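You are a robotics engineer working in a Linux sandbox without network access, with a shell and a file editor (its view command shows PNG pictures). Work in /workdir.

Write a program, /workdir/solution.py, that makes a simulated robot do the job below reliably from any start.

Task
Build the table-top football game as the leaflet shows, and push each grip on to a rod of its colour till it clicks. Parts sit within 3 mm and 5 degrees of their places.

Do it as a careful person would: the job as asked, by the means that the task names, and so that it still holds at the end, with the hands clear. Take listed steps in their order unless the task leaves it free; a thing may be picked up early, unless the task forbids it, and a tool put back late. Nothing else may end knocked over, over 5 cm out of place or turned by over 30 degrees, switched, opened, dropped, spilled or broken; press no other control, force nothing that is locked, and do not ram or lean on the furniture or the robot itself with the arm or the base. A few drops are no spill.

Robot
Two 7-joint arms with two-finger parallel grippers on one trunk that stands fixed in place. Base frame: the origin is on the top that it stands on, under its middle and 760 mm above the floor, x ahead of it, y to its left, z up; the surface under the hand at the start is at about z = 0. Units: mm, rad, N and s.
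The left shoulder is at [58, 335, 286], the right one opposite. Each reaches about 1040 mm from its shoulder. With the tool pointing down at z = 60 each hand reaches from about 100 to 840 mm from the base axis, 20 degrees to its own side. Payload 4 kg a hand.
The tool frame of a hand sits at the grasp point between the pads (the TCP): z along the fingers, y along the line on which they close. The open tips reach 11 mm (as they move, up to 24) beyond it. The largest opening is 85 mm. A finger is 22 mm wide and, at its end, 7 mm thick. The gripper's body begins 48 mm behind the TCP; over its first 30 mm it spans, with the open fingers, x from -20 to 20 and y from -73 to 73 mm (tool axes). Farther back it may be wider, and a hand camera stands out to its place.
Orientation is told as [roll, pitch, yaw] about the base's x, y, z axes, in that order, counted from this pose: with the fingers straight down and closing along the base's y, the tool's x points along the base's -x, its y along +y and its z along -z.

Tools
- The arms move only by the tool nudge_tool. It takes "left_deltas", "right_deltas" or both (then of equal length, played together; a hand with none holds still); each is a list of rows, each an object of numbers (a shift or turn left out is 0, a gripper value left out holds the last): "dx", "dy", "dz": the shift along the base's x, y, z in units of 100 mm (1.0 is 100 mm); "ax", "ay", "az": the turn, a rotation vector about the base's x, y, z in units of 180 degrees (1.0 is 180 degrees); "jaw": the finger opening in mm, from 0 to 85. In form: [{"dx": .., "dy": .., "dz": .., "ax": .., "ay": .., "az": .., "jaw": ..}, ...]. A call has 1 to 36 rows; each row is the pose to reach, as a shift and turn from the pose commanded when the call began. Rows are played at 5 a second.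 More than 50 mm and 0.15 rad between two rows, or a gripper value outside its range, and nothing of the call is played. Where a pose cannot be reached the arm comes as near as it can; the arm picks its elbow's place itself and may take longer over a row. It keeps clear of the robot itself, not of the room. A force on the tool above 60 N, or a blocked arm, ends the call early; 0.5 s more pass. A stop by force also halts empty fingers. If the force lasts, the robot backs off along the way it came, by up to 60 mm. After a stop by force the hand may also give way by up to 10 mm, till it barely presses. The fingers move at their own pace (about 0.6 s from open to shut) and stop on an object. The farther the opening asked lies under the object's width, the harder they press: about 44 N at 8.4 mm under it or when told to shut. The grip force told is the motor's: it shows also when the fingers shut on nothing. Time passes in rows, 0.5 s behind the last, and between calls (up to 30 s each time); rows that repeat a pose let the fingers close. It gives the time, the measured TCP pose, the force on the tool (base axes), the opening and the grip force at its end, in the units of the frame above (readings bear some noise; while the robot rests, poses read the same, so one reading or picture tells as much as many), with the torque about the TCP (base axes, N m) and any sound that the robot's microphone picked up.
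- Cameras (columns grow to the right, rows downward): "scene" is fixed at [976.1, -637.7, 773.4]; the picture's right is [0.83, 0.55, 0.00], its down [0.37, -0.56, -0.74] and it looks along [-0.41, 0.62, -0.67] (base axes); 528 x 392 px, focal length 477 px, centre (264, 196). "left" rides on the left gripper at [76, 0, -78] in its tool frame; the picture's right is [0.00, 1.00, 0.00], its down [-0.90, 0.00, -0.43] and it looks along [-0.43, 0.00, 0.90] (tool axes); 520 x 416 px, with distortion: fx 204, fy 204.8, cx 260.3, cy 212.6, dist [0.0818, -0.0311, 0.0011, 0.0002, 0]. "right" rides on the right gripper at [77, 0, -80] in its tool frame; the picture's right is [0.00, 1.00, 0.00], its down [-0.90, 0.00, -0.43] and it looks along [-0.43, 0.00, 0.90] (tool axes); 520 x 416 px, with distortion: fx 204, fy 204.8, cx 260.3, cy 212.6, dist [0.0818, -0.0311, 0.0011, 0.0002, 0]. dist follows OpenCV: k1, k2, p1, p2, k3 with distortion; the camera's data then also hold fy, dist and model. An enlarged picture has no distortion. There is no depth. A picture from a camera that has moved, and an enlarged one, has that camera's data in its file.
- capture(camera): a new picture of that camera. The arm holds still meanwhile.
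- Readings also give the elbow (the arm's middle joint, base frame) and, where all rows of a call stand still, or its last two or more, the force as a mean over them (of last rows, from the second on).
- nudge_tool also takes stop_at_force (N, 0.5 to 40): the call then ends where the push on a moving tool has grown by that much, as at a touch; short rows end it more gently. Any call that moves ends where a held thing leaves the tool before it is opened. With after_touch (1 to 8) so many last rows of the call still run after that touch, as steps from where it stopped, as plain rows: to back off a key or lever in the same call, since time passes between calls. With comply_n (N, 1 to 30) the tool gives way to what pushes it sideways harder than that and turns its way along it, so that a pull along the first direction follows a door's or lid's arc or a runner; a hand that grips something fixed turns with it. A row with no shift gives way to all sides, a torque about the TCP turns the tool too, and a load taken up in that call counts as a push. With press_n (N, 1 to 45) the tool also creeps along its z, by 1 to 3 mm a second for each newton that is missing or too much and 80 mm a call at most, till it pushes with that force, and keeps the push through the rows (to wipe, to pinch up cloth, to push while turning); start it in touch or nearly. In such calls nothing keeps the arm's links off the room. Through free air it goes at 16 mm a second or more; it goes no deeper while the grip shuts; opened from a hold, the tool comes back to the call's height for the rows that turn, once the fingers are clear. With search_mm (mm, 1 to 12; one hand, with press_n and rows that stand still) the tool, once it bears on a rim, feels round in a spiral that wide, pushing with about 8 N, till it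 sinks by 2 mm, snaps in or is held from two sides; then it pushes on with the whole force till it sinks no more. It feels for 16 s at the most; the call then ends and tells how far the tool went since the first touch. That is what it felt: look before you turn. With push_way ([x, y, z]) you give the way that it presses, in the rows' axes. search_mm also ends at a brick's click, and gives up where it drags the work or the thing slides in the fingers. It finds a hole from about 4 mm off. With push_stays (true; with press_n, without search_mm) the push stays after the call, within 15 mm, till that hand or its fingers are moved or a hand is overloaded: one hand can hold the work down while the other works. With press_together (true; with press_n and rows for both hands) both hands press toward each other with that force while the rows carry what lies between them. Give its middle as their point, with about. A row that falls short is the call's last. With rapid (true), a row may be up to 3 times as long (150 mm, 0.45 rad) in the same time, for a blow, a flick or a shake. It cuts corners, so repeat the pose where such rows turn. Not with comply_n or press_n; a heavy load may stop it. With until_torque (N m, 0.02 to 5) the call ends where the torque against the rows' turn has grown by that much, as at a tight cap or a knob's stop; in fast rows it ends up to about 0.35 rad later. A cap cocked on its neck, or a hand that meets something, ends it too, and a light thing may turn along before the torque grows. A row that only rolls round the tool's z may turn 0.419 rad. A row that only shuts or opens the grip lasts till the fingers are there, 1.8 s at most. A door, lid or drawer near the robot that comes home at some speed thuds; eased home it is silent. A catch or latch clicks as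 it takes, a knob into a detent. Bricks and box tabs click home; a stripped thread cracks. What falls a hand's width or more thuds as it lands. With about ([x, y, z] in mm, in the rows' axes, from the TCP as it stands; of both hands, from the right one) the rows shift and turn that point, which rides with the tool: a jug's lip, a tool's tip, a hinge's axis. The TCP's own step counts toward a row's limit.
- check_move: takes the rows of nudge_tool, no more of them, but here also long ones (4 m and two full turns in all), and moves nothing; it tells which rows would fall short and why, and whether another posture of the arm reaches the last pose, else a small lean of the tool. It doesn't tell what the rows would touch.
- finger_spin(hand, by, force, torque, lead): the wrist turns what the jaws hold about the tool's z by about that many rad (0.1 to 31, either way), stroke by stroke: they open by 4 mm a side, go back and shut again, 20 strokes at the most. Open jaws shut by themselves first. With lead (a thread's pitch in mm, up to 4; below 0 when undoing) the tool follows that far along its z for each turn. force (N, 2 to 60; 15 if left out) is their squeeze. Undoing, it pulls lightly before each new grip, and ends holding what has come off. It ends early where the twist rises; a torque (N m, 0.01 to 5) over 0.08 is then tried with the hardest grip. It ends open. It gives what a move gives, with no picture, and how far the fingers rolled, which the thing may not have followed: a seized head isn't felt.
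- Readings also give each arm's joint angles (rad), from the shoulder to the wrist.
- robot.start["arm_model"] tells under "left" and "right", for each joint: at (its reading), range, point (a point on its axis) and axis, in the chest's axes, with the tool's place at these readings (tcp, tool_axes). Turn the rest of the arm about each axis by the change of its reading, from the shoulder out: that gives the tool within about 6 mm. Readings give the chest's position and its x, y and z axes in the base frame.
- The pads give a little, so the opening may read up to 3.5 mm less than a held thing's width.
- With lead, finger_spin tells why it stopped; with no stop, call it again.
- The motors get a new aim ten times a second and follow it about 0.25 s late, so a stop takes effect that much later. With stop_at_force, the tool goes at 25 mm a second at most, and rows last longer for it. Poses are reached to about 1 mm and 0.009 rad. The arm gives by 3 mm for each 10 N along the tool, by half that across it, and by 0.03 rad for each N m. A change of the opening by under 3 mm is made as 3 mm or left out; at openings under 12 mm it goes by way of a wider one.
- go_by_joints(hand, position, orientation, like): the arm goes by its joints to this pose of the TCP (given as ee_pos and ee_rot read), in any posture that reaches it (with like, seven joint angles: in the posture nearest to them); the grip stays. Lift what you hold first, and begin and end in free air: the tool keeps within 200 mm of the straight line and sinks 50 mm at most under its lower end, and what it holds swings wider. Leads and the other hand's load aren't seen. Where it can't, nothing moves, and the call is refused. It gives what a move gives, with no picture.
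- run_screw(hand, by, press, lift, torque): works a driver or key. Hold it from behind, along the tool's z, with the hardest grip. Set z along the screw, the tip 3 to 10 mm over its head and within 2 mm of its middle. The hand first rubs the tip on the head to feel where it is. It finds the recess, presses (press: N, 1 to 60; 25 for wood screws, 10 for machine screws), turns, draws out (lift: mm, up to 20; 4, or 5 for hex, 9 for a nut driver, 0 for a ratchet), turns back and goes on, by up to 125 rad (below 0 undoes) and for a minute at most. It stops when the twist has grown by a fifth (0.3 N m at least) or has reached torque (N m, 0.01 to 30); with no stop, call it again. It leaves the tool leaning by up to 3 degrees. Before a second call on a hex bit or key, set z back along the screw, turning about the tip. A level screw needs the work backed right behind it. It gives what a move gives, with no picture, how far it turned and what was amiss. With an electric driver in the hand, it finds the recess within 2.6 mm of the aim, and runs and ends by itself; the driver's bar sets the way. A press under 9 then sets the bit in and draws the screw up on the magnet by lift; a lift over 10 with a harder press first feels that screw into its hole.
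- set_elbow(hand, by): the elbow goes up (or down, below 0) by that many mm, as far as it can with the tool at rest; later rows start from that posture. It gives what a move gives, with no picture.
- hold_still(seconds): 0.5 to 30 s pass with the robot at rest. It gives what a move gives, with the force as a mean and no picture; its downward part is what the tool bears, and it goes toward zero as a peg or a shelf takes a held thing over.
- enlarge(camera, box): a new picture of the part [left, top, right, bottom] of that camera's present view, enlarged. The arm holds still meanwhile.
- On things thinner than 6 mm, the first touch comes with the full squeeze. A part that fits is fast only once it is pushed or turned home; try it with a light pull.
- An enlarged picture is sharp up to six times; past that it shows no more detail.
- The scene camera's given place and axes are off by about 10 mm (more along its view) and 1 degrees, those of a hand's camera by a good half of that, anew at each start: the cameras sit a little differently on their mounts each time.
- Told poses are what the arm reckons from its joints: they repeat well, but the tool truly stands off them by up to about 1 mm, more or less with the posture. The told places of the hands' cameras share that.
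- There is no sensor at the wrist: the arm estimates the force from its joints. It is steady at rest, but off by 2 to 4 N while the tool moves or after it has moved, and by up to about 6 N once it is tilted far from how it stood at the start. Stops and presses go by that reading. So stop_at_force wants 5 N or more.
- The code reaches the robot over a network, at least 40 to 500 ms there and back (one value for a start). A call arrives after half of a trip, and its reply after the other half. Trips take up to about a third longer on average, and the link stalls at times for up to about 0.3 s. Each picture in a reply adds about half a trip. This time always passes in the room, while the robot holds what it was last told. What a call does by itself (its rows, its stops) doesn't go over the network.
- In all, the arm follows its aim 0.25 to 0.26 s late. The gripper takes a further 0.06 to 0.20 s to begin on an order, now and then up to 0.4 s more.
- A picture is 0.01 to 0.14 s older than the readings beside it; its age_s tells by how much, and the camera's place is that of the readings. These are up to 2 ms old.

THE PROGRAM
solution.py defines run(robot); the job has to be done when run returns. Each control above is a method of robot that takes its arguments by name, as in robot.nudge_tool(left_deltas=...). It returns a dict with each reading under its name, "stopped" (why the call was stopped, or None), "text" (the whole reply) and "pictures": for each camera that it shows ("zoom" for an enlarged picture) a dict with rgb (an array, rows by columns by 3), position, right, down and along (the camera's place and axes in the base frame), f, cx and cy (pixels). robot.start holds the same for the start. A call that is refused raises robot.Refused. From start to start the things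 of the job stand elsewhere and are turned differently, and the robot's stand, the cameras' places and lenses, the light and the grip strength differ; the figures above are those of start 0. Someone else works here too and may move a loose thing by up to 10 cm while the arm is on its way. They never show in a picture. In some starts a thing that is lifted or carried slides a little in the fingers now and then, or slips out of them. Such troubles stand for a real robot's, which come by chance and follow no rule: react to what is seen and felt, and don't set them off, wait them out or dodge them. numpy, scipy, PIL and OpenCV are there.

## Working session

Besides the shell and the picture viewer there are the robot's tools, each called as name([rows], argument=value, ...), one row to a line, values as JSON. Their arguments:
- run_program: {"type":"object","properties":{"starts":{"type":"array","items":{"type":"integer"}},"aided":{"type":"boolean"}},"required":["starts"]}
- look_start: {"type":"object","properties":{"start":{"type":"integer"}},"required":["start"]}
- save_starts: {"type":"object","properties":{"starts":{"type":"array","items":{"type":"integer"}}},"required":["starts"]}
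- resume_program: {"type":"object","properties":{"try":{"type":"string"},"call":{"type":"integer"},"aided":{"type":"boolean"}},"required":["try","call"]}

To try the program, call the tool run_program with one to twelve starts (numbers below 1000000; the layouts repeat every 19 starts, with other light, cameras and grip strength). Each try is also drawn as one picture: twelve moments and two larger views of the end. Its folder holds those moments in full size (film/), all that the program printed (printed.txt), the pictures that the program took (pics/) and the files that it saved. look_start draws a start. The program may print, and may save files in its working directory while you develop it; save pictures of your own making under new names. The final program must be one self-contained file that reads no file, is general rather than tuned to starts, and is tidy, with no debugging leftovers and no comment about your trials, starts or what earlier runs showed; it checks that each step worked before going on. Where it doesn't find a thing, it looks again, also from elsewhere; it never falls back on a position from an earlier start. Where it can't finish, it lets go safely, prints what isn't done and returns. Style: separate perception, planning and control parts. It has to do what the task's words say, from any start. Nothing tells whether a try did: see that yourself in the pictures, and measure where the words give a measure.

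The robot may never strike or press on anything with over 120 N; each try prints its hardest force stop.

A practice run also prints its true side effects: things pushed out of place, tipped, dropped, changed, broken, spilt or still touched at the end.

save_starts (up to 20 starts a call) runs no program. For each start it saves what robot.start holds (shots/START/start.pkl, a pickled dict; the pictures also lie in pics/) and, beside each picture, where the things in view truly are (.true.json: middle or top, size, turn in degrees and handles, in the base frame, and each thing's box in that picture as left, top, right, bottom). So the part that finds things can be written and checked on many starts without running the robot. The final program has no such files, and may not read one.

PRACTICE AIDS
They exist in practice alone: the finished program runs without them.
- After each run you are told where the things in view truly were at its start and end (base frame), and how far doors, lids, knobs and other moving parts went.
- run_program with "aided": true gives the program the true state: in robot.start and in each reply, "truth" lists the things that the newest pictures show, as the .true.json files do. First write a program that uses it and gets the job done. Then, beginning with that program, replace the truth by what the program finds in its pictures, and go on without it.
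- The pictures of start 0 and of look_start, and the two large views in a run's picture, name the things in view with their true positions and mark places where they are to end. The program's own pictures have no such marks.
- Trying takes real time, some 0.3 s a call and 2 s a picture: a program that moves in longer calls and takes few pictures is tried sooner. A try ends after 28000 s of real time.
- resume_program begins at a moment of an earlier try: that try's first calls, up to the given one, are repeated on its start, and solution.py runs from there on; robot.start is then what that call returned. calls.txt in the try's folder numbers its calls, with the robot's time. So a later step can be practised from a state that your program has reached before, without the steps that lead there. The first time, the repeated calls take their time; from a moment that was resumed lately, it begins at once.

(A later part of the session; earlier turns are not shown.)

run_program(starts=[1,6,8,12], aided=true)

```text
start 1: the program ran to its end; ended at 869 s after 424 calls; force stops 0; side effects: none; picture: runs/020_start1/film.png
truly, at the start (base frame, mm): football game case middle [475.0, 25.0, 41.0], turned 90.0 degrees; red defence rod middle [468.0, -305.0, 34.0], turned 91.0 degrees; blue attack rod middle [446.0, -215.0, 34.0], turned -89.0 degrees; red attack rod middle [468.0, -350.0, 34.0], turned 91.0 degrees; blue defence rod middle [447.0, -260.0, 34.0], turned -89.0 degrees; goal middle [369.0, 360.0, 21.0], turned 93.0 degrees; side rail middle [460.0, 253.0, 6.0], turned -177.0 degrees; red end bar middle [634.0, 90.0, 6.0], turned -107.0 degrees; goal middle [259.0, 367.0, 21.0], turned 66.0 degrees; side rail middle [508.0, 304.0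, 6.0], turned -177.0 degrees; blue end bar middle [568.0, 365.0, 6.0], turned -168.0 degrees; red grip middle [644.0, -64.0, 8.0], turned 98.0 degrees; blue grip middle [344.0, -80.0, 8.0], turned -77.0 degrees; red grip middle [647.0, -198.0, 8.0], turned 117.0 degrees; blue grip middle [338.0, -119.0, 8.0], turned -87.0 degrees; rod holder middle [457.0, -282.0, 23.0], turned 91.0 degrees
truly, at the end (base frame, mm): football game case middle [475.0, 25.0, 41.0], turned 90.0 degrees; red defence rod middle [486.0, -65.0, 40.0], turned 90.0 degrees; blue attack rod middle [464.0, -5.0, 40.0], turned -90.0 degrees; red attack rod middle [486.0, 55.0, 40.0], turned 89.0 degrees; blue defence rod middle [465.0, 115.0, 40.0], turned -90.0 degrees; goal middle [475.0, -128.0, 33.0], turned -90.0 degrees; side rail middle [396.0, 26.0, 60.0], turned 90.0 degrees; red end bar middle [475.0, -118.0, 72.0], turned 180.0 degrees; goal middle [476.0, 178.0, 33.0], turned 90.0 degrees; side rail middle [556.0, 24.0, 60.0], turned 90.0 degrees; blue end bar middle [476.0, 168.0, 72.0], turned 180.0 degrees; red grip middle [603.0, -66.0, 49.0], turned 90.0 degrees; blue grip middle [348.0, 115.0, 49.0], turned -90.0 degrees; red grip middle [603.0, 54.0, 49.0], turned 89.0 degrees; blue grip middle [347.0, -4.0, 49.0], turned -90.0 degrees
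   [341] REFUSED go_by_joints it found no way there; nothing moved
   [342 nudge_tool] None | right hand out of reach, approached as far as the arm can: row 19 (row 19: joint 1 at its end (1 is at the shoulder); short by 3.0 mm and 0.0 r
While pushing a grip on to the blue attack rod: the right hand did not get to [578.  -4. 157.]: out of reach.
The game is built.
calls 424 cpu 130

start 6: the program ran to its end; ended at 930 s after 392 calls; force stops 0; side effects: none; picture: runs/020_start6/film.png
truly, at the start (base frame, mm): football game case middle [575.0, 25.0, 41.0], turned 90.0 degrees; red defence rod middle [475.0, -333.0, 34.0], turned 85.0 degrees; blue attack rod middle [463.0, -241.0, 34.0], turned -95.0 degrees; red attack rod middle [471.0, -378.0, 34.0], turned 85.0 degrees; blue defence rod middle [459.0, -286.0, 34.0], turned -95.0 degrees; goal middle [484.0, 351.0, 21.0], turned 106.0 degrees; side rail middle [747.0, 113.0, 6.0], turned -98.0 degrees; red end bar middle [675.0, 379.0, 6.0], turned 179.0 degrees; goal middle [376.0, 362.0, 21.0], turned 106.0 degrees; side rail middle [484.0, 286.0, 6.0], turned 177.0 degrees; blue end bar middle [664.0, 445.0, 6.0], turned 170.0 degrees; red grip middle [733.0, -92.0, 8.0], turned 61.0 degrees; blue grip middle [421.0, -43.0, 8.0], turned -63.0 degrees; red grip middle [706.0, -203.0, 8.0], turned 60.0 degrees; blue grip middle [425.0, -101.0, 8.0], turned -64.0 degrees; rod holder middle [467.0, -310.0, 23.0], turned 85.0 degrees
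truly, at the end (base frame, mm): football game case middle [575.0, 25.0, 41.0], turned 90.0 degrees; red defence rod middle [585.0, -65.0, 40.0], turned 90.0 degrees; blue attack rod middle [565.0, -4.0, 40.0], turned -90.0 degrees; red attack rod middle [585.0, 56.0, 40.0], turned 90.0 degrees; blue defence rod middle [565.0, 115.0, 40.0], turned -90.0 degrees; goal middle [576.0, -128.0, 33.0], turned -90.0 degrees; side rail middle [495.0, 25.0, 60.0], turned -90.0 degrees; red end bar middle [575.0, -117.0, 72.0], turned -180.0 degrees; goal middle [576.0, 178.0, 33.0], turned 90.0 degrees; side rail middle [655.0, 25.0, 60.0], turned -90.0 degrees; blue end bar middle [575.0, 169.0, 72.0], turned -180.0 degrees; red grip middle [702.0, 56.0, 49.0], turned 90.0 degrees; blue grip middle [448.0, 115.0, 49.0], turned -90.0 degrees; red grip middle [702.0, -65.0, 49.0], turned 90.0 degrees; blue grip middle [448.0, -4.0, 49.0], turned -90.0 degrees
The game is built.
calls 392 cpu 141

start 8: the program ran to its end; ended at 821 s after 367 calls; force stops 0; side effects: kicker red defence grip is still touched; picture: runs/020_start8/film.png
truly, at the start (base frame, mm): football game case middle [525.0, 25.0, 41.0], turned 90.0 degrees; red defence rod middle [560.0, -323.0, 34.0], turned 82.0 degrees; blue attack rod middle [553.0, -231.0, 34.0], turned -98.0 degrees; red attack rod middle [554.0, -368.0, 34.0], turned 82.0 degrees; blue defence rod middle [547.0, -276.0, 34.0], turned -98.0 degrees; goal middle [332.0, 324.0, 21.0], turned 101.0 degrees; side rail middle [503.0, 256.0, 6.0], turned -179.0 degrees; red end bar middle [623.0, 372.0, 6.0], turned -175.0 degrees; goal middle [383.0, 442.0, 21.0], turned 74.0 degrees; side rail middle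 [547.0, 305.0, 6.0], turned 175.0 degrees; blue end bar middle [606.0, 444.0, 6.0], turned 177.0 degrees; red grip middle [688.0, -24.0, 8.0], turned 91.0 degrees; blue grip middle [388.0, -167.0, 8.0], turned -78.0 degrees; red grip middle [696.0, -170.0, 8.0], turned 111.0 degrees; blue grip middle [401.0, -109.0, 8.0], turned -116.0 degrees; rod holder middle [553.0, -299.0, 23.0], turned 82.0 degrees
truly, at the end (base frame, mm): football game case middle [525.0, 25.0, 41.0], turned 90.0 degrees; red defence rod middle [535.0, -65.0, 40.0], turned 90.0 degrees; blue attack rod middle [515.0, -5.0, 40.0], turned -90.0 degrees; red attack rod middle [535.0, 55.0, 40.0], turned 90.0 degrees; blue defence rod middle [515.0, 115.0, 40.0], turned -90.0 degrees; goal middle [525.0, 178.0, 33.0], turned 90.0 degrees; side rail middle [445.0, 25.0, 60.0], turned 90.0 degrees; red end bar middle [525.0, -118.0, 72.0], turned -180.0 degrees; goal middle [525.0, -128.0, 33.0], turned -90.0 degrees; side rail middle [605.0, 25.0, 60.0], turned 90.0 degrees; blue end bar middle [525.0, 168.0, 72.0], turned -180.0 degrees; red grip middle [652.0, -64.0, 49.0], turned 90.0 degrees; blue grip middle [388.0, -167.0, 8.0], turned -78.0 degrees; red grip middle [696.0, -170.0, 8.0], turned 111.0 degrees; blue grip middle [401.0, -109.0, 8.0], turned -116.0 degrees; football game leaflet middle [232.0, 44.0, 133.0], turned 91.0 degrees
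While making room round the case: not found: blue grip.
While making room round the case: not found: side rail.
While fitting the red attack rod: no hand can bring the red attack rod to its place.
While fitting the blue attack rod: no hand can bring the blue attack rod to its place.
   [357 nudge_tool] None | left hand out of reach, approached as far as the arm can: row 6 (row 6: the arm would meet the other arm; short by 11.0 mm and 0.0 rad)
While pushing a grip on to the red defence rod: the left hand did not get to [420. -66. 157.]: out of reach.
   [359 nudge_tool] None | left hand out of reach, approached as far as the arm can: row 1 (row 1: the arm would meet the other arm; short by 6.0 mm and 0.0 rad)
While pushing a grip on to the red defence rod: the left hand did not get to [422. -67. 234.]: out of reach.
   [361 nudge_tool] None | left hand out of reach, approached as far as the arm can: row 1 (row 1: the arm would meet the other arm; short by 6.0 mm and 0.0 rad)
While pushing a grip on to the red defence rod: the left hand did not get to [422. -67. 234.]: out of reach.
   [363 nudge_tool] None | left hand out of reach, approached as far as the arm can: row 1 (row 1: the arm would meet the other arm; short by 6.0 mm and 0.0 rad)
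While pushing a grip on to the red defence rod: the left hand did not get to [422. -67. 234.]: out of reach.
   [365 nudge_tool] None | left hand out of reach, approached as far as the arm can: row 1 (row 1: the arm would meet the other arm; short by 6.0 mm and 0.0 rad)
While pushing a grip on to the red defence rod: the left hand did not get to [422. -67. 234.]: out of reach.
   [367 nudge_tool] None | left hand out of reach, approached as far as the arm can: row 1 (row 1: the arm would meet the other arm; short by 6.0 mm and 0.0 rad)
Not done: pushing a grip on to the red defence rod; pushing a grip on to the red attack rod; pushing a grip on to the blue defence rod; pushing a grip on to the blue atta
calls 367 cpu 180

start 12: the program ran to its end; ended at 953 s after 392 calls; force stops 0; side effects: none; picture: runs/020_start12/film.png
truly, at the start (base frame, mm): football game case middle [495.0, -318.0, 41.0], turned 45.0 degrees; red defence rod middle [258.0, -591.0, 34.0], turned 35.0 degrees; blue attack rod middle [320.0, -522.0, 34.0], turned -145.0 degrees; red attack rod middle [221.0, -616.0, 34.0], turned 35.0 degrees; blue defence rod middle [283.0, -548.0, 34.0], turned -145.0 degrees; goal middle [596.0, 67.0, 21.0], turned 47.0 degrees; side rail middle [644.0, -177.0, 6.0], turned 133.0 degrees; red end bar middle [796.0, -136.0, 6.0], turned 130.0 degrees; goal middle [717.0, 60.0, 21.0], turned 35.0 degrees; side rail middle [628.0, -51.0, 6.0], turned 132.0 degrees; blue end bar middle [842.0, -65.0, 6.0], turned 141.0 degrees; red grip middle [524.0, -470.0, 8.0], turned 32.0 degrees; blue grip middle [278.0, -362.0, 8.0], turned -133.0 degrees; red grip middle [478.0, -511.0, 8.0], turned 52.0 degrees; blue grip middle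 [330.0, -290.0, 8.0], turned -165.0 degrees; rod holder middle [271.0, -569.0, 23.0], turned 35.0 degrees
truly, at the end (base frame, mm): football game case middle [507.0, -229.0, 41.0], turned 49.0 degrees; red defence rod middle [455.0, -291.0, 44.0], turned 54.0 degrees; blue attack rod middle [473.0, -239.0, 40.0], turned -132.0 degrees; red attack rod middle [528.0, -207.0, 40.0], turned 49.0 degrees; blue defence rod middle [552.0, -149.0, 40.0], turned -131.0 degrees; goal middle [405.0, -343.0, 33.0], turned -132.0 degrees; side rail middle [448.0, -175.0, 60.0], turned 49.0 degrees; red end bar middle [414.0, -334.0, 81.0], turned -40.0 degrees; goal middle [609.0, -115.0, 33.0], turned 48.0 degrees; side rail middle [551.0, -263.0, 79.0], turned 39.0 degrees; blue end bar middle [602.0, -122.0, 74.0], turned 139.0 degrees; red grip middle [532.0, -522.0, 9.0], turned 6.0 degrees; blue grip middle [278.0, -362.0, 8.0], turned -133.0 degrees; red grip middle [478.0, -512.0, 8.0], turned 50.0 degrees; rod holder middle [271.0, -569.0, 23.0], turned 35.0 degrees
While fitting the side rail: the side rail is not where it was.
While pushing a grip on to the red defence rod: the red grip keeps changing its place.
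While pushing a grip on to the red defence rod: the case is not where it was.
   [277 nudge_tool] stopped in row 14 (right hand): the held thing left the tool; the commanded pose is now the measured one | stopped in row 14 (right hand): the held th
While pushing a grip on to the red defence rod: the red defence rod is not in its notches.
While pushing a grip on to the red defence rod: the red defence rod is not in its notches.
While pushing a grip on to the red defence rod: the red defence rod is not in its notches.
Not done: pushing a grip on to the red defence rod; pushing a grip on to the red attack rod; pushing a grip on to the blue defence rod; pushing a grip on to the blue atta
calls 392 cpu 171
```

```bash
cd /workdir && grep -v "^  stock" runs/020_start12/log.txt | cut -c1-190 | awk '/fitting the side rail call/{f=1} f' | head -120
```

```text
== fitting the side rail call 133 t 312
  135 check_loose  side rail        s0.83 v1.00 d[-0.3  0.5 -0.2 -0.  -0.   0. ] err(-0.0 -0.1 -0.4|0.4)
  took right cost 0.2 lean 0 open +14 width 16.0 to [ 553. -375.   60.]
  140 check_case   case             s1.00 v0.73 d[-0.2  1.   0.   0.   0.1  0. ] err(0.2 -0.5 0.2|0.1)
  142 check_load   side rail        s0.80 v0.55 d[ 0.6 -0.1  0.1  0.   0.1  0. ] err(0.1 -1.2 -0.3|0.1)
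  142 check_load   side rail        s0.58 v0.38 d[ 2.1 -0.2 23.   0.   9.8 -0. ] err(1.6 -1.2 22.7|0.0)
  lower True [-0.12  0.55  0.17] [ 1.  -1.5  1.1]
  148 sits         side rail        s0.98 v0.86 d[ 0.8  0.1  0.   0.  -0.  -0.1] err(0.5 -0.4 0.4|0.1)
== fitting the side rail call 148 t 346
  150 check_loose  side rail        s0.00 v1.00 d[0. 0. 0. 0. 0. 0.] err(71.8 43.5 -0.2|-0.9)
While fitting the side rail: the side rail is not where it was.
  155 refind_case  case             s1.00 v0.86 d[0.6 0.8 0.3 0.  0.1 0.1] err(-0.4 -0.8 0.3|0.1)
  173 check_loose  side rail        s0.87 v1.00 d[-0.1  0.6 -0.1 -0.  -0.  -0.1] err(-0.7 -0.4 -0.2|0.0)
  took right cost 0.2 lean 0 open +14 width 16.0 to [ 439. -262.   60.]
  178 check_case   case             s1.00 v0.72 d[ 0.7 -0.1 -0.5  0.2 -0.  -0. ] err(0.3 -0.8 -0.1|0.0)
  180 check_load   side rail        s0.96 v0.55 d[-0.4 -0.2  0.8 -0.1  0.4  0.1] err(0.2 -1.3 1.6|-0.1)
  180 check_load   side rail        s0.67 v0.36 d[ 2.  -0.9 29.9  0.1 12.3  0.4] err(2.9 -2.0 30.7|0.2)
  lower True [-0.56  0.87  0.78] [ 1.5 -2.8  2.4]
  186 sits         side rail        s0.84 v0.86 d[ 0.8  0.2  0.3 -0.   0.  -0.1] err(0.5 -0.7 0.4|-0.0)
== fitting the blue end bar call 186 t 426
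  189 check_loose  blue end bar     s0.99 v1.00 d[-0.1  1.   0.1 -0.   0.  -0.1] err(-1.5 0.6 -0.1|-0.4)
  took left cost 3.2 lean 35 open +14 width 16.0 to [625.  50.   6.]
  195 check_load   blue end bar     s0.91 v0.83 d[-1.4 -0.1 -0.4 -0.4  0.5 -0.2] err(-2.6 0.5 -1.1|0.0 tilt 1)
  195 check_load   blue end bar     s0.92 v0.83 d[-1.6 -0.1 -0.5 -0.4  0.6 -0.2] err(-2.8 0.4 -1.3|0.0 tilt 1)
  lower True [ 1.06  1.07 -0.44] [ 0.  -3.2  1.8]
  203 check_loose  blue end bar     s0.83 v1.00 d[ 1.2 -0.5  0.6 -0.  -0.   0.3] err(-1.0 0.2 0.6|0.4)
  took right cost 0.2 lean 0 open +14 width 16.0 to [ 597. -217.   72.]
  208 check_case   case             s1.00 v0.66 d[-0.8 -0.   0.3  0.1  0.1 -0. ] err(-0.4 -0.8 0.2|0.0)
  210 check_load   blue end bar     s0.87 v0.67 d[0.2 0.  0.4 0.  0.3 0.3] err(-0.5 0.6 0.8|0.5)
  210 check_load   blue end bar     s0.87 v0.67 d[0.2 0.  0.6 0.  0.2 0.3] err(-0.5 0.6 1.0|0.5)
  lower True [-0.75  0.31  0.55] [ 0.  -2.4  3.1]
  216 sits         blue end bar     s0.82 v0.84 d[ 0.1  0.9  0.6 -0.  -0.  -0.1] err(-0.3 0.1 0.3|-0.1)
== fitting the red end bar call 216 t 506
  218 check_loose  red end bar      s0.99 v1.00 d[ 0.8  1.  -0.6  0.  -0.1  0. ] err(-1.4 0.6 -0.6|-0.5)
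  took right cost 2.4 lean 24 open +14 width 16.0 to [ 395. -420.   73.]
  224 check_case   case             s1.00 v0.66 d[ 1.2 -0.8  0.  -0.2 -0.2  0.1] err(0.8 -1.6 0.2|0.1)
  226 check_load   red end bar      s0.97 v0.82 d[-0.1 -0.1 -0.5  0.2 -0.   0.3] err(0.1 -0.1 -1.1|0.2)
  226 check_load   red end bar      s0.98 v0.81 d[-0.7 -0.2 -0.9  0.2  0.1  0.3] err(-0.5 -0.2 -1.5|0.2)
  lower True [-1.59  1.   -0.74] [ 2.1 -1.   0. ]
  232 sits         red end bar      s0.93 v0.85 d[-0.6 -0.1 -0.9  0.  -0.  -0.1] err(0.0 0.5 -0.7|0.0)
== pushing a grip on to the red defence rod call 232 t 537
  234 check_loose  red grip         s0.76 v0.90 d[-1.6 -1.3  0.8  0.   0.   0.4] err(0.3 1.3 0.8|-179.7)
  234 check_loose  red grip         s0.99 v0.89 d[ 2.4  1.1  0.4 -0.  -0.   1.4] err(1.0 1.1 0.4|1.3)
  237 check_loose  red grip         s0.91 v0.37 d[-1.  -0.4  0.  -0.   0.  -1.4] err(0.1 0.7 0.4|-0.1)
  237 check_loose  red grip         s0.95 v0.36 d[ 3.7  0.4  0.  -0.  -0.  -1.5] err(-2.7 0.7 0.4|179.8)
  240 check_loose  red grip         s0.81 v0.89 d[-2.8 -0.3  0.8  0.   0.   0.6] err(0.1 1.0 1.3|-179.7)
  240 check_loose  red grip         s0.99 v0.88 d[ 3.5  0.2  0.2 -0.  -0.   1.3] err(0.8 0.9 0.6|1.1)
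  243 check_loose  red grip         s0.82 v0.37 d[-0.9 -0.3  0.   0.   0.  -0.7] err(-0.1 0.6 0.7|0.4)
  243 check_loose  red grip         s0.91 v0.36 d[ 3.6  0.3  0.  -0.  -0.  -1.1] err(-2.8 0.5 0.7|180.0)
While pushing a grip on to the red defence rod: the red grip keeps changing its place.
  247 refind_case  case             s1.00 v0.88 d[ 1.   0.1  0.2 -0.   0.1  0.1] err(0.3 -1.2 0.2|0.1)
  265 check_loose  red grip         s0.81 v0.92 d[-0.4 -0.1  1.   0.  -0.  -0.1] err(0.2 0.9 0.9|-179.6)
  265 check_loose  red grip         s0.99 v0.91 d[ 1.1  0.1  0.3 -0.  -0.   0.1] err(0.9 0.8 0.2|0.6)
  268 check_loose  red grip         s0.89 v0.39 d[-0.9 -0.1 -0.1 -0.   0.  -0.8] err(0.1 0.8 0.1|-0.2)
  268 check_loose  red grip         s0.88 v0.38 d[ 3.4  0.  -0.1 -0.  -0.  -1.1] err(-2.5 0.7 0.1|179.6)
  took right cost 0.2 lean 0 open +14 width 15.6 to [ 522. -472.   49.]
  273 check_case   case             s0.13 v0.31 d[-3.8  1.3 -0.  -0.  -0.  -0.2] err(-15.4 19.3 0.2|-12.1 tilt 12)
While pushing a grip on to the red defence rod: the case is not where it was.
  275 check_load   red grip         s0.68 v0.45 d[ 1.1 -0.   1.2  0.  -0.4  0.9] err(1.7 -0.6 1.6|1.5 tilt 81)
  275 check_load   red grip         s0.71 v0.44 d[ 5.7  0.4 -2.6  0.  -1.4  0.1] err(6.3 -0.1 -2.2|0.7 tilt 81)
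   [277 nudge_tool] stopped in row 14 (right hand): the held thing left the tool; the commanded pose is now the measured one | stopped in row 14 (right hand): the held thing left the tool; t
  284 refind_case  case             s0.92 v0.80 d[-0.2 -0.4  0.2 -0.   0.1  0.6] err(0.7 -1.0 0.2|-0.4)
  302 check_loose  red grip         s0.78 v1.00 d[ 0.7 -0.2 -0.2 -0.   0.   0.3] err(-2.0 -0.4 -0.2|179.3)
  302 check_loose  red grip         s1.00 v1.00 d[2.1 0.2 0.1 0.  0.  0.3] err(0.7 -0.4 0.0|-0.7)
  304 check_loose  red grip         s0.99 v1.00 d[-0.4 -0.5  0.1 -0.  -0.   0.1] err(0.3 -0.9 0.1|-0.7)
  304 check_loose  red grip         s0.82 v1.00 d[ 1.6  0.5 -0.2 -0.  -0.   0. ] err(-0.9 -0.9 -0.2|179.3)
  took right cost 0.3 lean 0 open +14 width 15.6 to [ 544. -380.   49.]
  309 check_case   case             s0.72 v0.33 d[-0.5  0.2  0.6  0.  -0.   0.1] err(0.2 -0.8 0.7|-0.4)
  310 check_rod    red defence rod  s0.14 v0.38 d[ -3.6   1.2   0.  -11.3  -0.    0. ] err(4.5 -7.2 -3.2|-5.3 tilt 87)
While pushing a grip on to the red defence rod: the red defence rod is not in its notches.
  312 check_load   red grip         s0.97 v0.47 d[ 0.3  0.1  0.3 -0.  -0.1  0.3] err(0.9 -0.4 0.8|0.4)
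  312 check_load   red grip         s0.99 v0.47 d[0.2 0.1 0.5 0.  0.3 0.4] err(0.8 -0.5 1.0|0.4)
  lower True [-0.52  1.44  0.11] [ 0.3 -1.2  1.3]
  321 refind_case  case             s0.93 v0.80 d[-0.5 -0.3 -0.   0.   0.  -0.5] err(0.7 -1.0 -0.0|-0.5)
  339 check_loose  red grip         s0.78 v1.00 d[ 1.2  0.  -0.4 -0.   0.  -0. ] err(-0.9 0.2 -0.4|180.0)
  339 check_loose  red grip         s1.00 v1.00 d[ 1.1 -0.   0.1  0.   0.  -0.1] err(1.3 0.2 0.0|-0.0)
  341 check_loose  red grip         s0.99 v1.00 d[-0.5 -0.3  0.  -0.  -0.   0.1] err(0.9 -0.0 0.0|0.1)
  341 check_loose  red grip         s0.78 v1.00 d[ 1.9  0.3 -0.1 -0.  -0.   0.1] err(-0.5 -0.1 -0.1|-180.0)
  took right cost 0.3 lean 0 open +14 width 15.6 to [ 543. -380.   49.]
  346 check_case   case             s0.72 v0.33 d[-0.5  0.2  0.6  0.  -0.   0.1] err(0.2 -0.8 0.6|-0.4)
  347 check_rod    red defence rod  s0.09 v0.39 d[-1.6  1.4 -0.   6.   0.   0.1] err(6.6 -7.2 -3.5|-5.3 tilt 87)
While pushing a grip on to the red defence rod: the red defence rod is not in its notches.
  349 check_load   red grip         s1.00 v0.48 d[-0.1  0.  -0.  -0.   0.3  0.5] err(0.2 -0.3 1.0|0.1)
  349 check_load   red grip         s0.99 v0.49 d[-0.5 -0.   0.4  0.   1.2  0.6] err(-0.2 -0.3 1.5|0.2)
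  lower True [0.37 0.92 0.61] [ 0.9 -1.1  3. ]
  358 refind_case  case             s0.93 v0.79 d[-0.6 -0.5  0.2 -0.   0.1 -0.5] err(0.5 -1.2 0.2|-0.5)
  376 check_loose  red grip         s0.79 v1.00 d[ 1.1 -0.3 -0.2 -0.   0.   0.3] err(-1.0 -0.1 -0.2|179.7)
  376 check_loose  red grip         s1.00 v1.00 d[ 1.4  0.3  0.1  0.  -0.   0.2] err(1.5 -0.1 0.1|-0.4)
  378 check_loose  red grip         s0.99 v1.00 d[-0.8 -0.5  0.1 -0.  -0.   0.1] err(0.7 -0.6 0.2|-0.3)
  378 check_loose  red grip         s0.78 v1.00 d[ 2.1  0.5 -0.  -0.  -0.   0. ] err(-0.6 -0.6 0.0|179.7)
  took right cost 0.3 lean 0 open +14 width 15.6 to [ 543. -381.   49.]
  383 check_case   case             s0.71 v0.32 d[-0.4  0.3  0.5  0.  -0.   0.1] err(0.1 -0.9 0.6|-0.4)
  384 check_rod    red defence rod  s0.12 v0.38 d[-2.1  1.5  0.  -3.9  0.   0. ] err(6.1 -7.1 -3.3|-5.3 tilt 87)
While pushing a grip on to the red defence rod: the red defence rod is not in its notches.
  386 check_load   red grip         s0.98 v0.49 d[-0.9  0.  -0.2 -0.   0.4  0.2] err(0.3 0.1 -0.2|-0.1)
  386 check_load   red grip         s0.98 v0.50 d[-1.5 -0.   0.5  0.   1.7  0.3] err(-0.2 0.0 0.5|0.0)
  lower True [-0.56  0.91  0.12] [ 0.2 -0.5  1.9]
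Not done: pushing a grip on to the red defence rod; pushing a grip on to the red attack rod; pushing a grip on to the blue defence rod; pushing a grip on to the blue attack rod; centring the
calls 392 cpu 171
```

View /workdir/runs/020_start12/film.png

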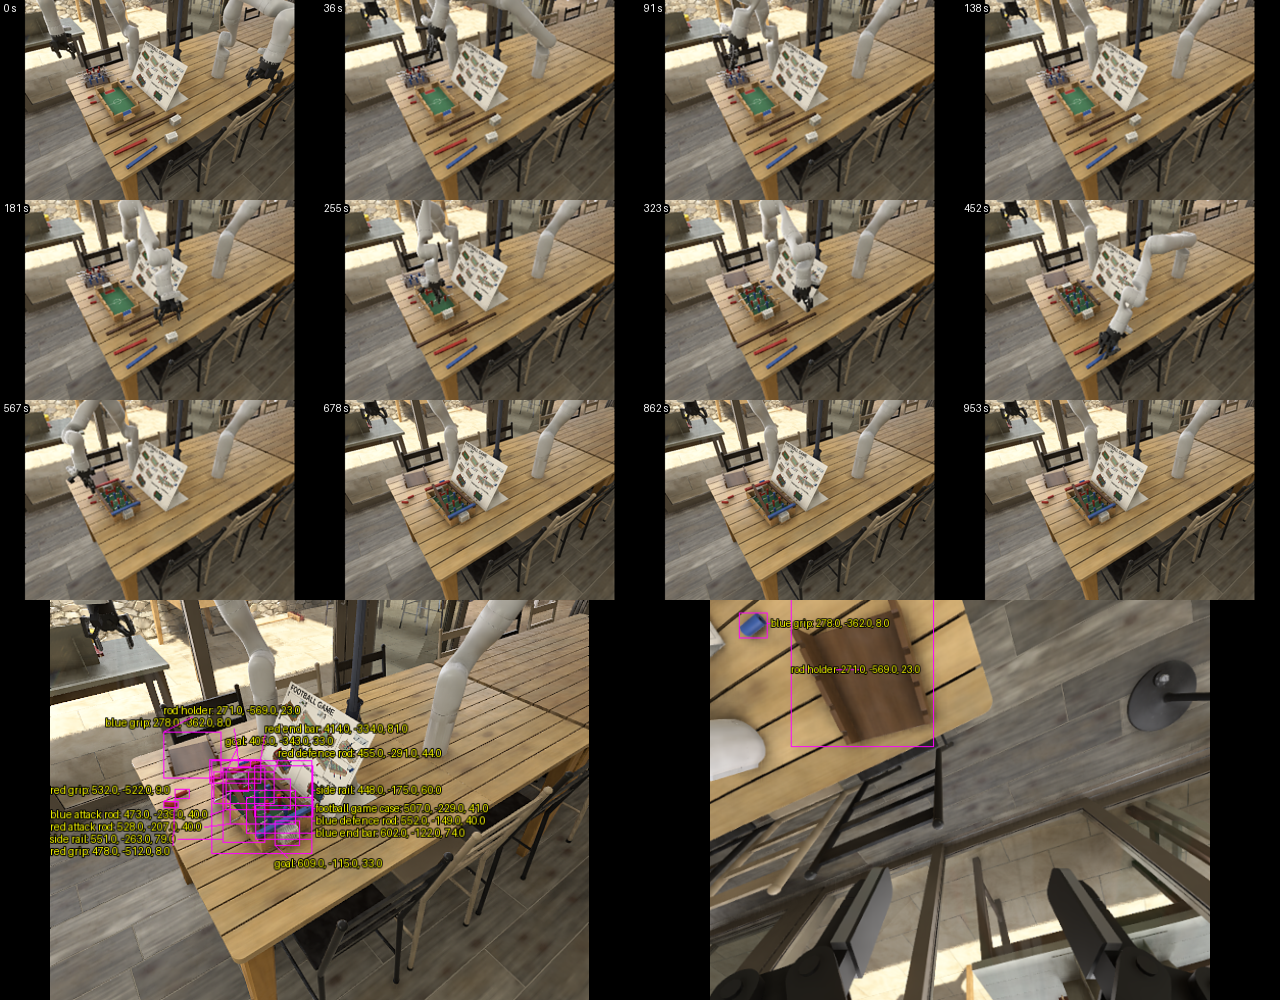

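```bash
cd /workdir && grep "While\|stock\|^==\|took\|press\|   \[" runs/020_start8/log.txt | cut -c1-420 | head -50; grep -A14 "REFUSED" runs/020_start1/log.txt | cut -c1-330
```

```text
== making room round the case call 0 t 0
  stock leaflet(-3.6 -1.9 -0.8|-0.3) reddefe(-0.8 0.2 0.0|0.2) redatta(-0.8 0.6 -0.0|0.2) bluedef(1.8 -0.9 0.1|-0.0) blueatt(1.6 -0.6 -0.1|0.0) goal(0.4 1.4 -0.3|-0.1) goal(0.7 1.9 -0.3|0.2) siderai(1.9 -1.5 -0.1|-0.2) siderai(1.7 -1.0 -0.0|0.6) redendb(1.9 -0.3 -0.2|0.3) blueend(1.4 -0.5 -0.2|0.3) redgrip(-1.6 2.6 -0.0|0.1) redgrip(-2.3 1.6 -0.2|-0.3) bluegri(1.2 0.3 -0.0|-0.2) bluegri(0.5 -6.4 -0.0|178.2)
  stock leaflet(-3.6 -1.9 -0.8|-0.3) reddefe(-0.8 0.3 0.0|-0.1) redatta(-1.5 0.6 0.0|-0.1) bluedef(1.8 -0.9 0.1|-0.0) blueatt(1.6 -0.6 -0.1|0.0) rodhold(-16.5 2.9 -0.9|-89.9) goal(0.3 1.6 -0.0|0.3) goal(0.5 1.9 -0.3|0.3) siderai(1.9 -1.5 -0.1|-0.2) siderai(2.0 0.0 -0.2|-0.0) redendb(1.6 -0.1 -0.2|0.4) blueend(1.4 -0.7 -0.0|0.4) redgrip(-1.1 2.2 -0.1|0.5) redgrip(-2.3 1.6 -0.2|-0.3) bluegri(1.2 0.3 -0.0|-0.2)
While making room round the case: not found: blue grip.
  stock leaflet(-1.1 2.6 -1.1|-0.4) reddefe(-1.0 0.0 -0.0|0.2) redatta(-1.2 0.3 0.0|0.2) bluedef(1.7 -0.5 0.0|0.2) blueatt(1.4 -0.2 -0.0|0.2) goal(0.2 1.7 -0.3|0.1) goal(0.3 1.9 -0.3|0.2) siderai(1.9 -1.6 -0.0|-0.3) siderai(2.0 -2.4 0.0|-0.1) redendb(2.0 -0.5 -0.1|0.4) blueend(1.4 -0.7 -0.1|0.4) redgrip(-2.5 2.7 -0.2|0.5) redgrip(-2.1 1.5 -0.2|0.3) bluegri(1.5 0.5 -0.1|-0.4) bluegri(0.3 -0.8 -0.0|179.4)
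  stock leaflet(-1.1 2.6 -1.1|-0.4) reddefe(-0.8 0.4 -0.0|-0.1) redatta(-1.9 0.7 -0.0|-0.1) bluedef(1.7 -0.8 0.0|-0.0) blueatt(1.4 -0.2 -0.0|0.2) rodhold(-16.5 3.1 -0.9|-90.0) goal(0.2 1.7 -0.0|0.3) goal(0.4 1.9 -0.3|0.4) siderai(1.9 -1.6 -0.0|-0.3) redendb(1.9 0.1 -0.1|0.3) blueend(1.5 -0.5 -0.1|0.3) redgrip(-2.5 2.7 -0.2|0.5) redgrip(-2.1 1.5 -0.2|0.3) bluegri(1.6 0.5 -0.1|-0.4) bluegri(0.3 -0.8 -0.0|179.5)
While making room round the case: not found: side rail.
  stock leaflet(-1.1 2.8 -1.1|-0.4) reddefe(-0.8 0.2 -0.0|0.1) redatta(-1.2 0.4 -0.0|0.1) bluedef(1.7 -0.6 0.0|0.1) blueatt(1.4 -0.4 -0.0|0.1) goal(0.4 1.3 -0.3|0.0) goal(0.7 1.7 -0.2|0.2) siderai(1.7 -1.5 -0.1|-0.3) siderai(1.7 -1.9 -0.0|0.1) redendb(1.8 -0.3 -0.1|0.3) blueend(1.2 -0.5 -0.2|0.4) redgrip(-1.2 2.1 -0.2|0.2) redgrip(-2.0 1.4 -0.2|-0.2) bluegri(1.5 0.2 -0.0|-0.7) bluegri(0.1 -0.9 -0.0|179.6)
  stock leaflet(-1.1 2.8 -1.1|-0.4) reddefe(-0.6 0.5 -0.0|-0.1) redatta(-0.8 0.8 -0.0|-0.1) bluedef(1.7 -0.9 0.0|-0.0) blueatt(1.4 -0.4 -0.0|0.1) rodhold(-16.2 3.0 -0.8|-89.9) goal(0.4 1.4 0.0|0.4) goal(0.6 1.8 -0.2|0.6) siderai(1.7 -1.5 -0.1|-0.3) siderai(2.0 0.1 -0.1|0.1) redendb(1.9 0.4 -0.1|0.3) blueend(1.5 -0.1 -0.0|0.4) redgrip(-1.2 2.1 -0.2|0.2) redgrip(-2.0 1.4 -0.2|-0.2) bluegri(1.5 0.2 -0.0|-0.7) bluegri(0.
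== fitting the goal call 131 t 321
  took left cost 0.4 lean 0 open +14 width 54.7 to [ 523. -126.   33.]
== fitting the goal call 148 t 370
  took left cost 0.6 lean 0 open +14 width 54.7 to [524. 178.  33.]
== fitting the red defence rod call 163 t 403
  took right cost 0.3 lean 0 open +14 width 11.9 to [524. -64.  49.]
== fitting the red attack rod call 178 t 441
While fitting the red attack rod: no hand can bring the red attack rod to its place.
  stock leaflet(-0.9 2.7 -1.0|-0.5) redatta(-1.2 0.3 -0.0|0.0) bluedef(1.7 -0.5 -0.0|0.1) blueatt(1.4 -0.3 0.0|0.1) rodhold(8.5 12.5 0.1|-82.5) siderai(1.8 -1.5 -0.1|-0.3) siderai(1.6 -1.1 0.0|0.7) redendb(1.9 -0.4 -0.1|0.4) blueend(1.4 -0.6 -0.2|0.4) redgrip(-1.8 2.1 -0.1|0.4) redgrip(-2.3 1.5 -0.2|0.1) bluegri(1.5 0.3 -0.1|-0.9) bluegri(0.2 -1.0 0.0|-180.0)
  took right cost 0.6 lean 0 open +14 width 11.9 to [523.  57.  49.]
== fitting the blue attack rod call 212 t 522
While fitting the blue attack rod: no hand can bring the blue attack rod to its place.
  stock leaflet(-1.2 2.6 -0.9|-0.4) bluedef(1.7 -0.4 -0.1|0.1) blueatt(1.3 -0.2 -0.0|0.1) rodhold(-1.0 2.7 -0.2|0.1) siderai(1.9 -1.4 -0.1|-0.3) siderai(1.7 -1.0 -0.1|0.5) redendb(2.2 -0.2 -0.1|0.4) blueend(1.4 -0.4 -0.2|0.3) redgrip(-1.8 2.0 -0.2|0.3) redgrip(-2.2 1.4 -0.2|-0.3) bluegri(1.5 0.4 -0.1|-0.7) bluegri(0.2 -0.8 0.0|179.9)
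  took right cost 0.1 lean 0 open +14 width 11.9 to [523.  -3.  49.]
== fitting the blue defence rod call 246 t 601
  took right cost 0.3 lean 0 open +14 width 11.9 to [523. 116.  49.]
== fitting the side rail call 261 t 627
  took left cost 0.2 lean 0 open +14 width 16.0 to [604.  27.  60.]
== fitting the side rail call 277 t 666
  took left cost 0.2 lean 0 open +14 width 16.0 to [444.  26.  61.]
== fitting the blue end bar call 292 t 695
  took left cost 0.1 lean 0 open +14 width 16.0 to [524. 169.  72.]
== fitting the red end bar call 307 t 720
  took left cost 0.1 lean 0 open +14 width 16.0 to [ 524. -117.   72.]
== pushing a grip on to the red defence rod call 322 t 745
  took right cost 0.5 lean 12 open +14 width 15.6 to [651. -64.  49.]
   [354 nudge_tool] None | heard: snap
  press True 0 1 1 1 0 -0 1 1 4 8 11 1
   [357 nudge_tool] None | left hand out of reach, approached as far as the arm can: row 6 (row 6: the arm would meet the other arm; short by 11.0 mm and 0.0 rad)
While pushing a grip on to the red defence rod: the left hand did not get to [420. -66. 157.]: out of reach.
   [359 nudge_tool] None | left hand out of reach, approached as far as the arm can: row 1 (row 1: the arm would meet the other arm; short by 6.0 mm and 0.0 rad)
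While pushing a grip on to the red defence rod: the left hand did not get to [422. -67. 234.]: out of reach.
   [361 nudge_tool] None | left hand out of reach, approached as far as the arm can: row 1 (row 1: the arm would meet the other arm; short by 6.0 mm and 0.0 rad)
While pushing a grip on to the red defence rod: the left hand did not get to [422. -67. 234.]: out of reach.
   [363 nudge_tool] None | left hand out of reach, approached as far as the arm can: row 1 (row 1: the arm would meet the other arm; short by 6.0 mm and 0.0 rad)
While pushing a grip on to the red defence rod: the left hand did not get to [422. -67. 234.]: out of reach.
   [365 nudge_tool] None | left hand out of reach, approached as far as the arm can: row 1 (row 1: the arm would meet the other arm; short by 6.0 mm and 0.0 rad)
While pushing a grip on to the red defence rod: the left hand did not get to [422. -67. 234.]: out of reach.
   [367 nudge_tool] None | left hand out of reach, approached as far as the arm can: row 1 (row 1: the arm would meet the other arm; short by 6.0 mm and 0.0 rad)
   [341] REFUSED go_by_joints it found no way there; nothing moved
   [342 nudge_tool] None | right hand out of reach, approached as far as the arm can: row 19 (row 19: joint 1 at its end (1 is at the shoulder); short by 3.0 mm and 0.0 rad)
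While pushing a grip on to the blue attack rod: the right hand did not get to [578.  -4. 157.]: out of reach.
  345 check_load   blue grip        s1.00 v0.49 d[-0.1  0.   0.1 -0.   0.1  0.2] err(-0.8 -1.5 0.1|0.1)
  345 check_load   blue grip        s0.99 v0.49 d[-0.2  0.   0.4  0.   0.5  0.2] err(-0.9 -1.5 0.4|0.2)
  lower True [ 0.76 -1.14 -0.38] [ 0.4 -2.6  3.7]
  356 refind_case  case             s1.00 v0.89 d[ 0.9 -0.8  0.  -0.   0.1 -0.2] err(1.9 0.2 0.0|-0.2)
  stock leaflet(1.7 1.8 0.3|-0.4) rodhold(-0.1 2.0 -0.4|-0.1) bluegri(0.3 -1.7 -0.1|178.9)
  373 check_loose  blue grip        s0.76 v1.00 d[ 2.6 -0.8  0.3 -0.  -0.   0.8] err(-2.4 -0.8 0.2|179.6)
  373 check_loose  blue grip        s0.97 v1.00 d[ 0.   0.9  0.2  0.  -0.   0.9] err(0.3 -0.8 0.1|-0.3)
  377 check_loose  blue grip        s0.84 v1.00 d[-1.   0.1 -0.3 -0.  -0.  -1.5] err(-0.7 -0.7 -0.2|-1.8)
  377 check_loose  blue grip        s0.77 v0.97 d[ 2.1 -0.2 -0.7  0.  -0.  -1.7] err(-1.8 -0.5 -0.6|178.0)
  took left cost 0.0 lean 0 open +14 width 16.0 to [348.  -2.  49.]
  383 check_case   case             s1.00 v0.34 d[-0.1 -1.   0.6  0.   0.  -0. ] err(1.8 -0.8 0.7|-0.3)
  384 check_rod    blue attack rod  s0.89 v0.36 d[ 0.   0.2 -0.   0.6  0.  -0.2] err(-0.4 -1.7 0.7|-0.5)
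```

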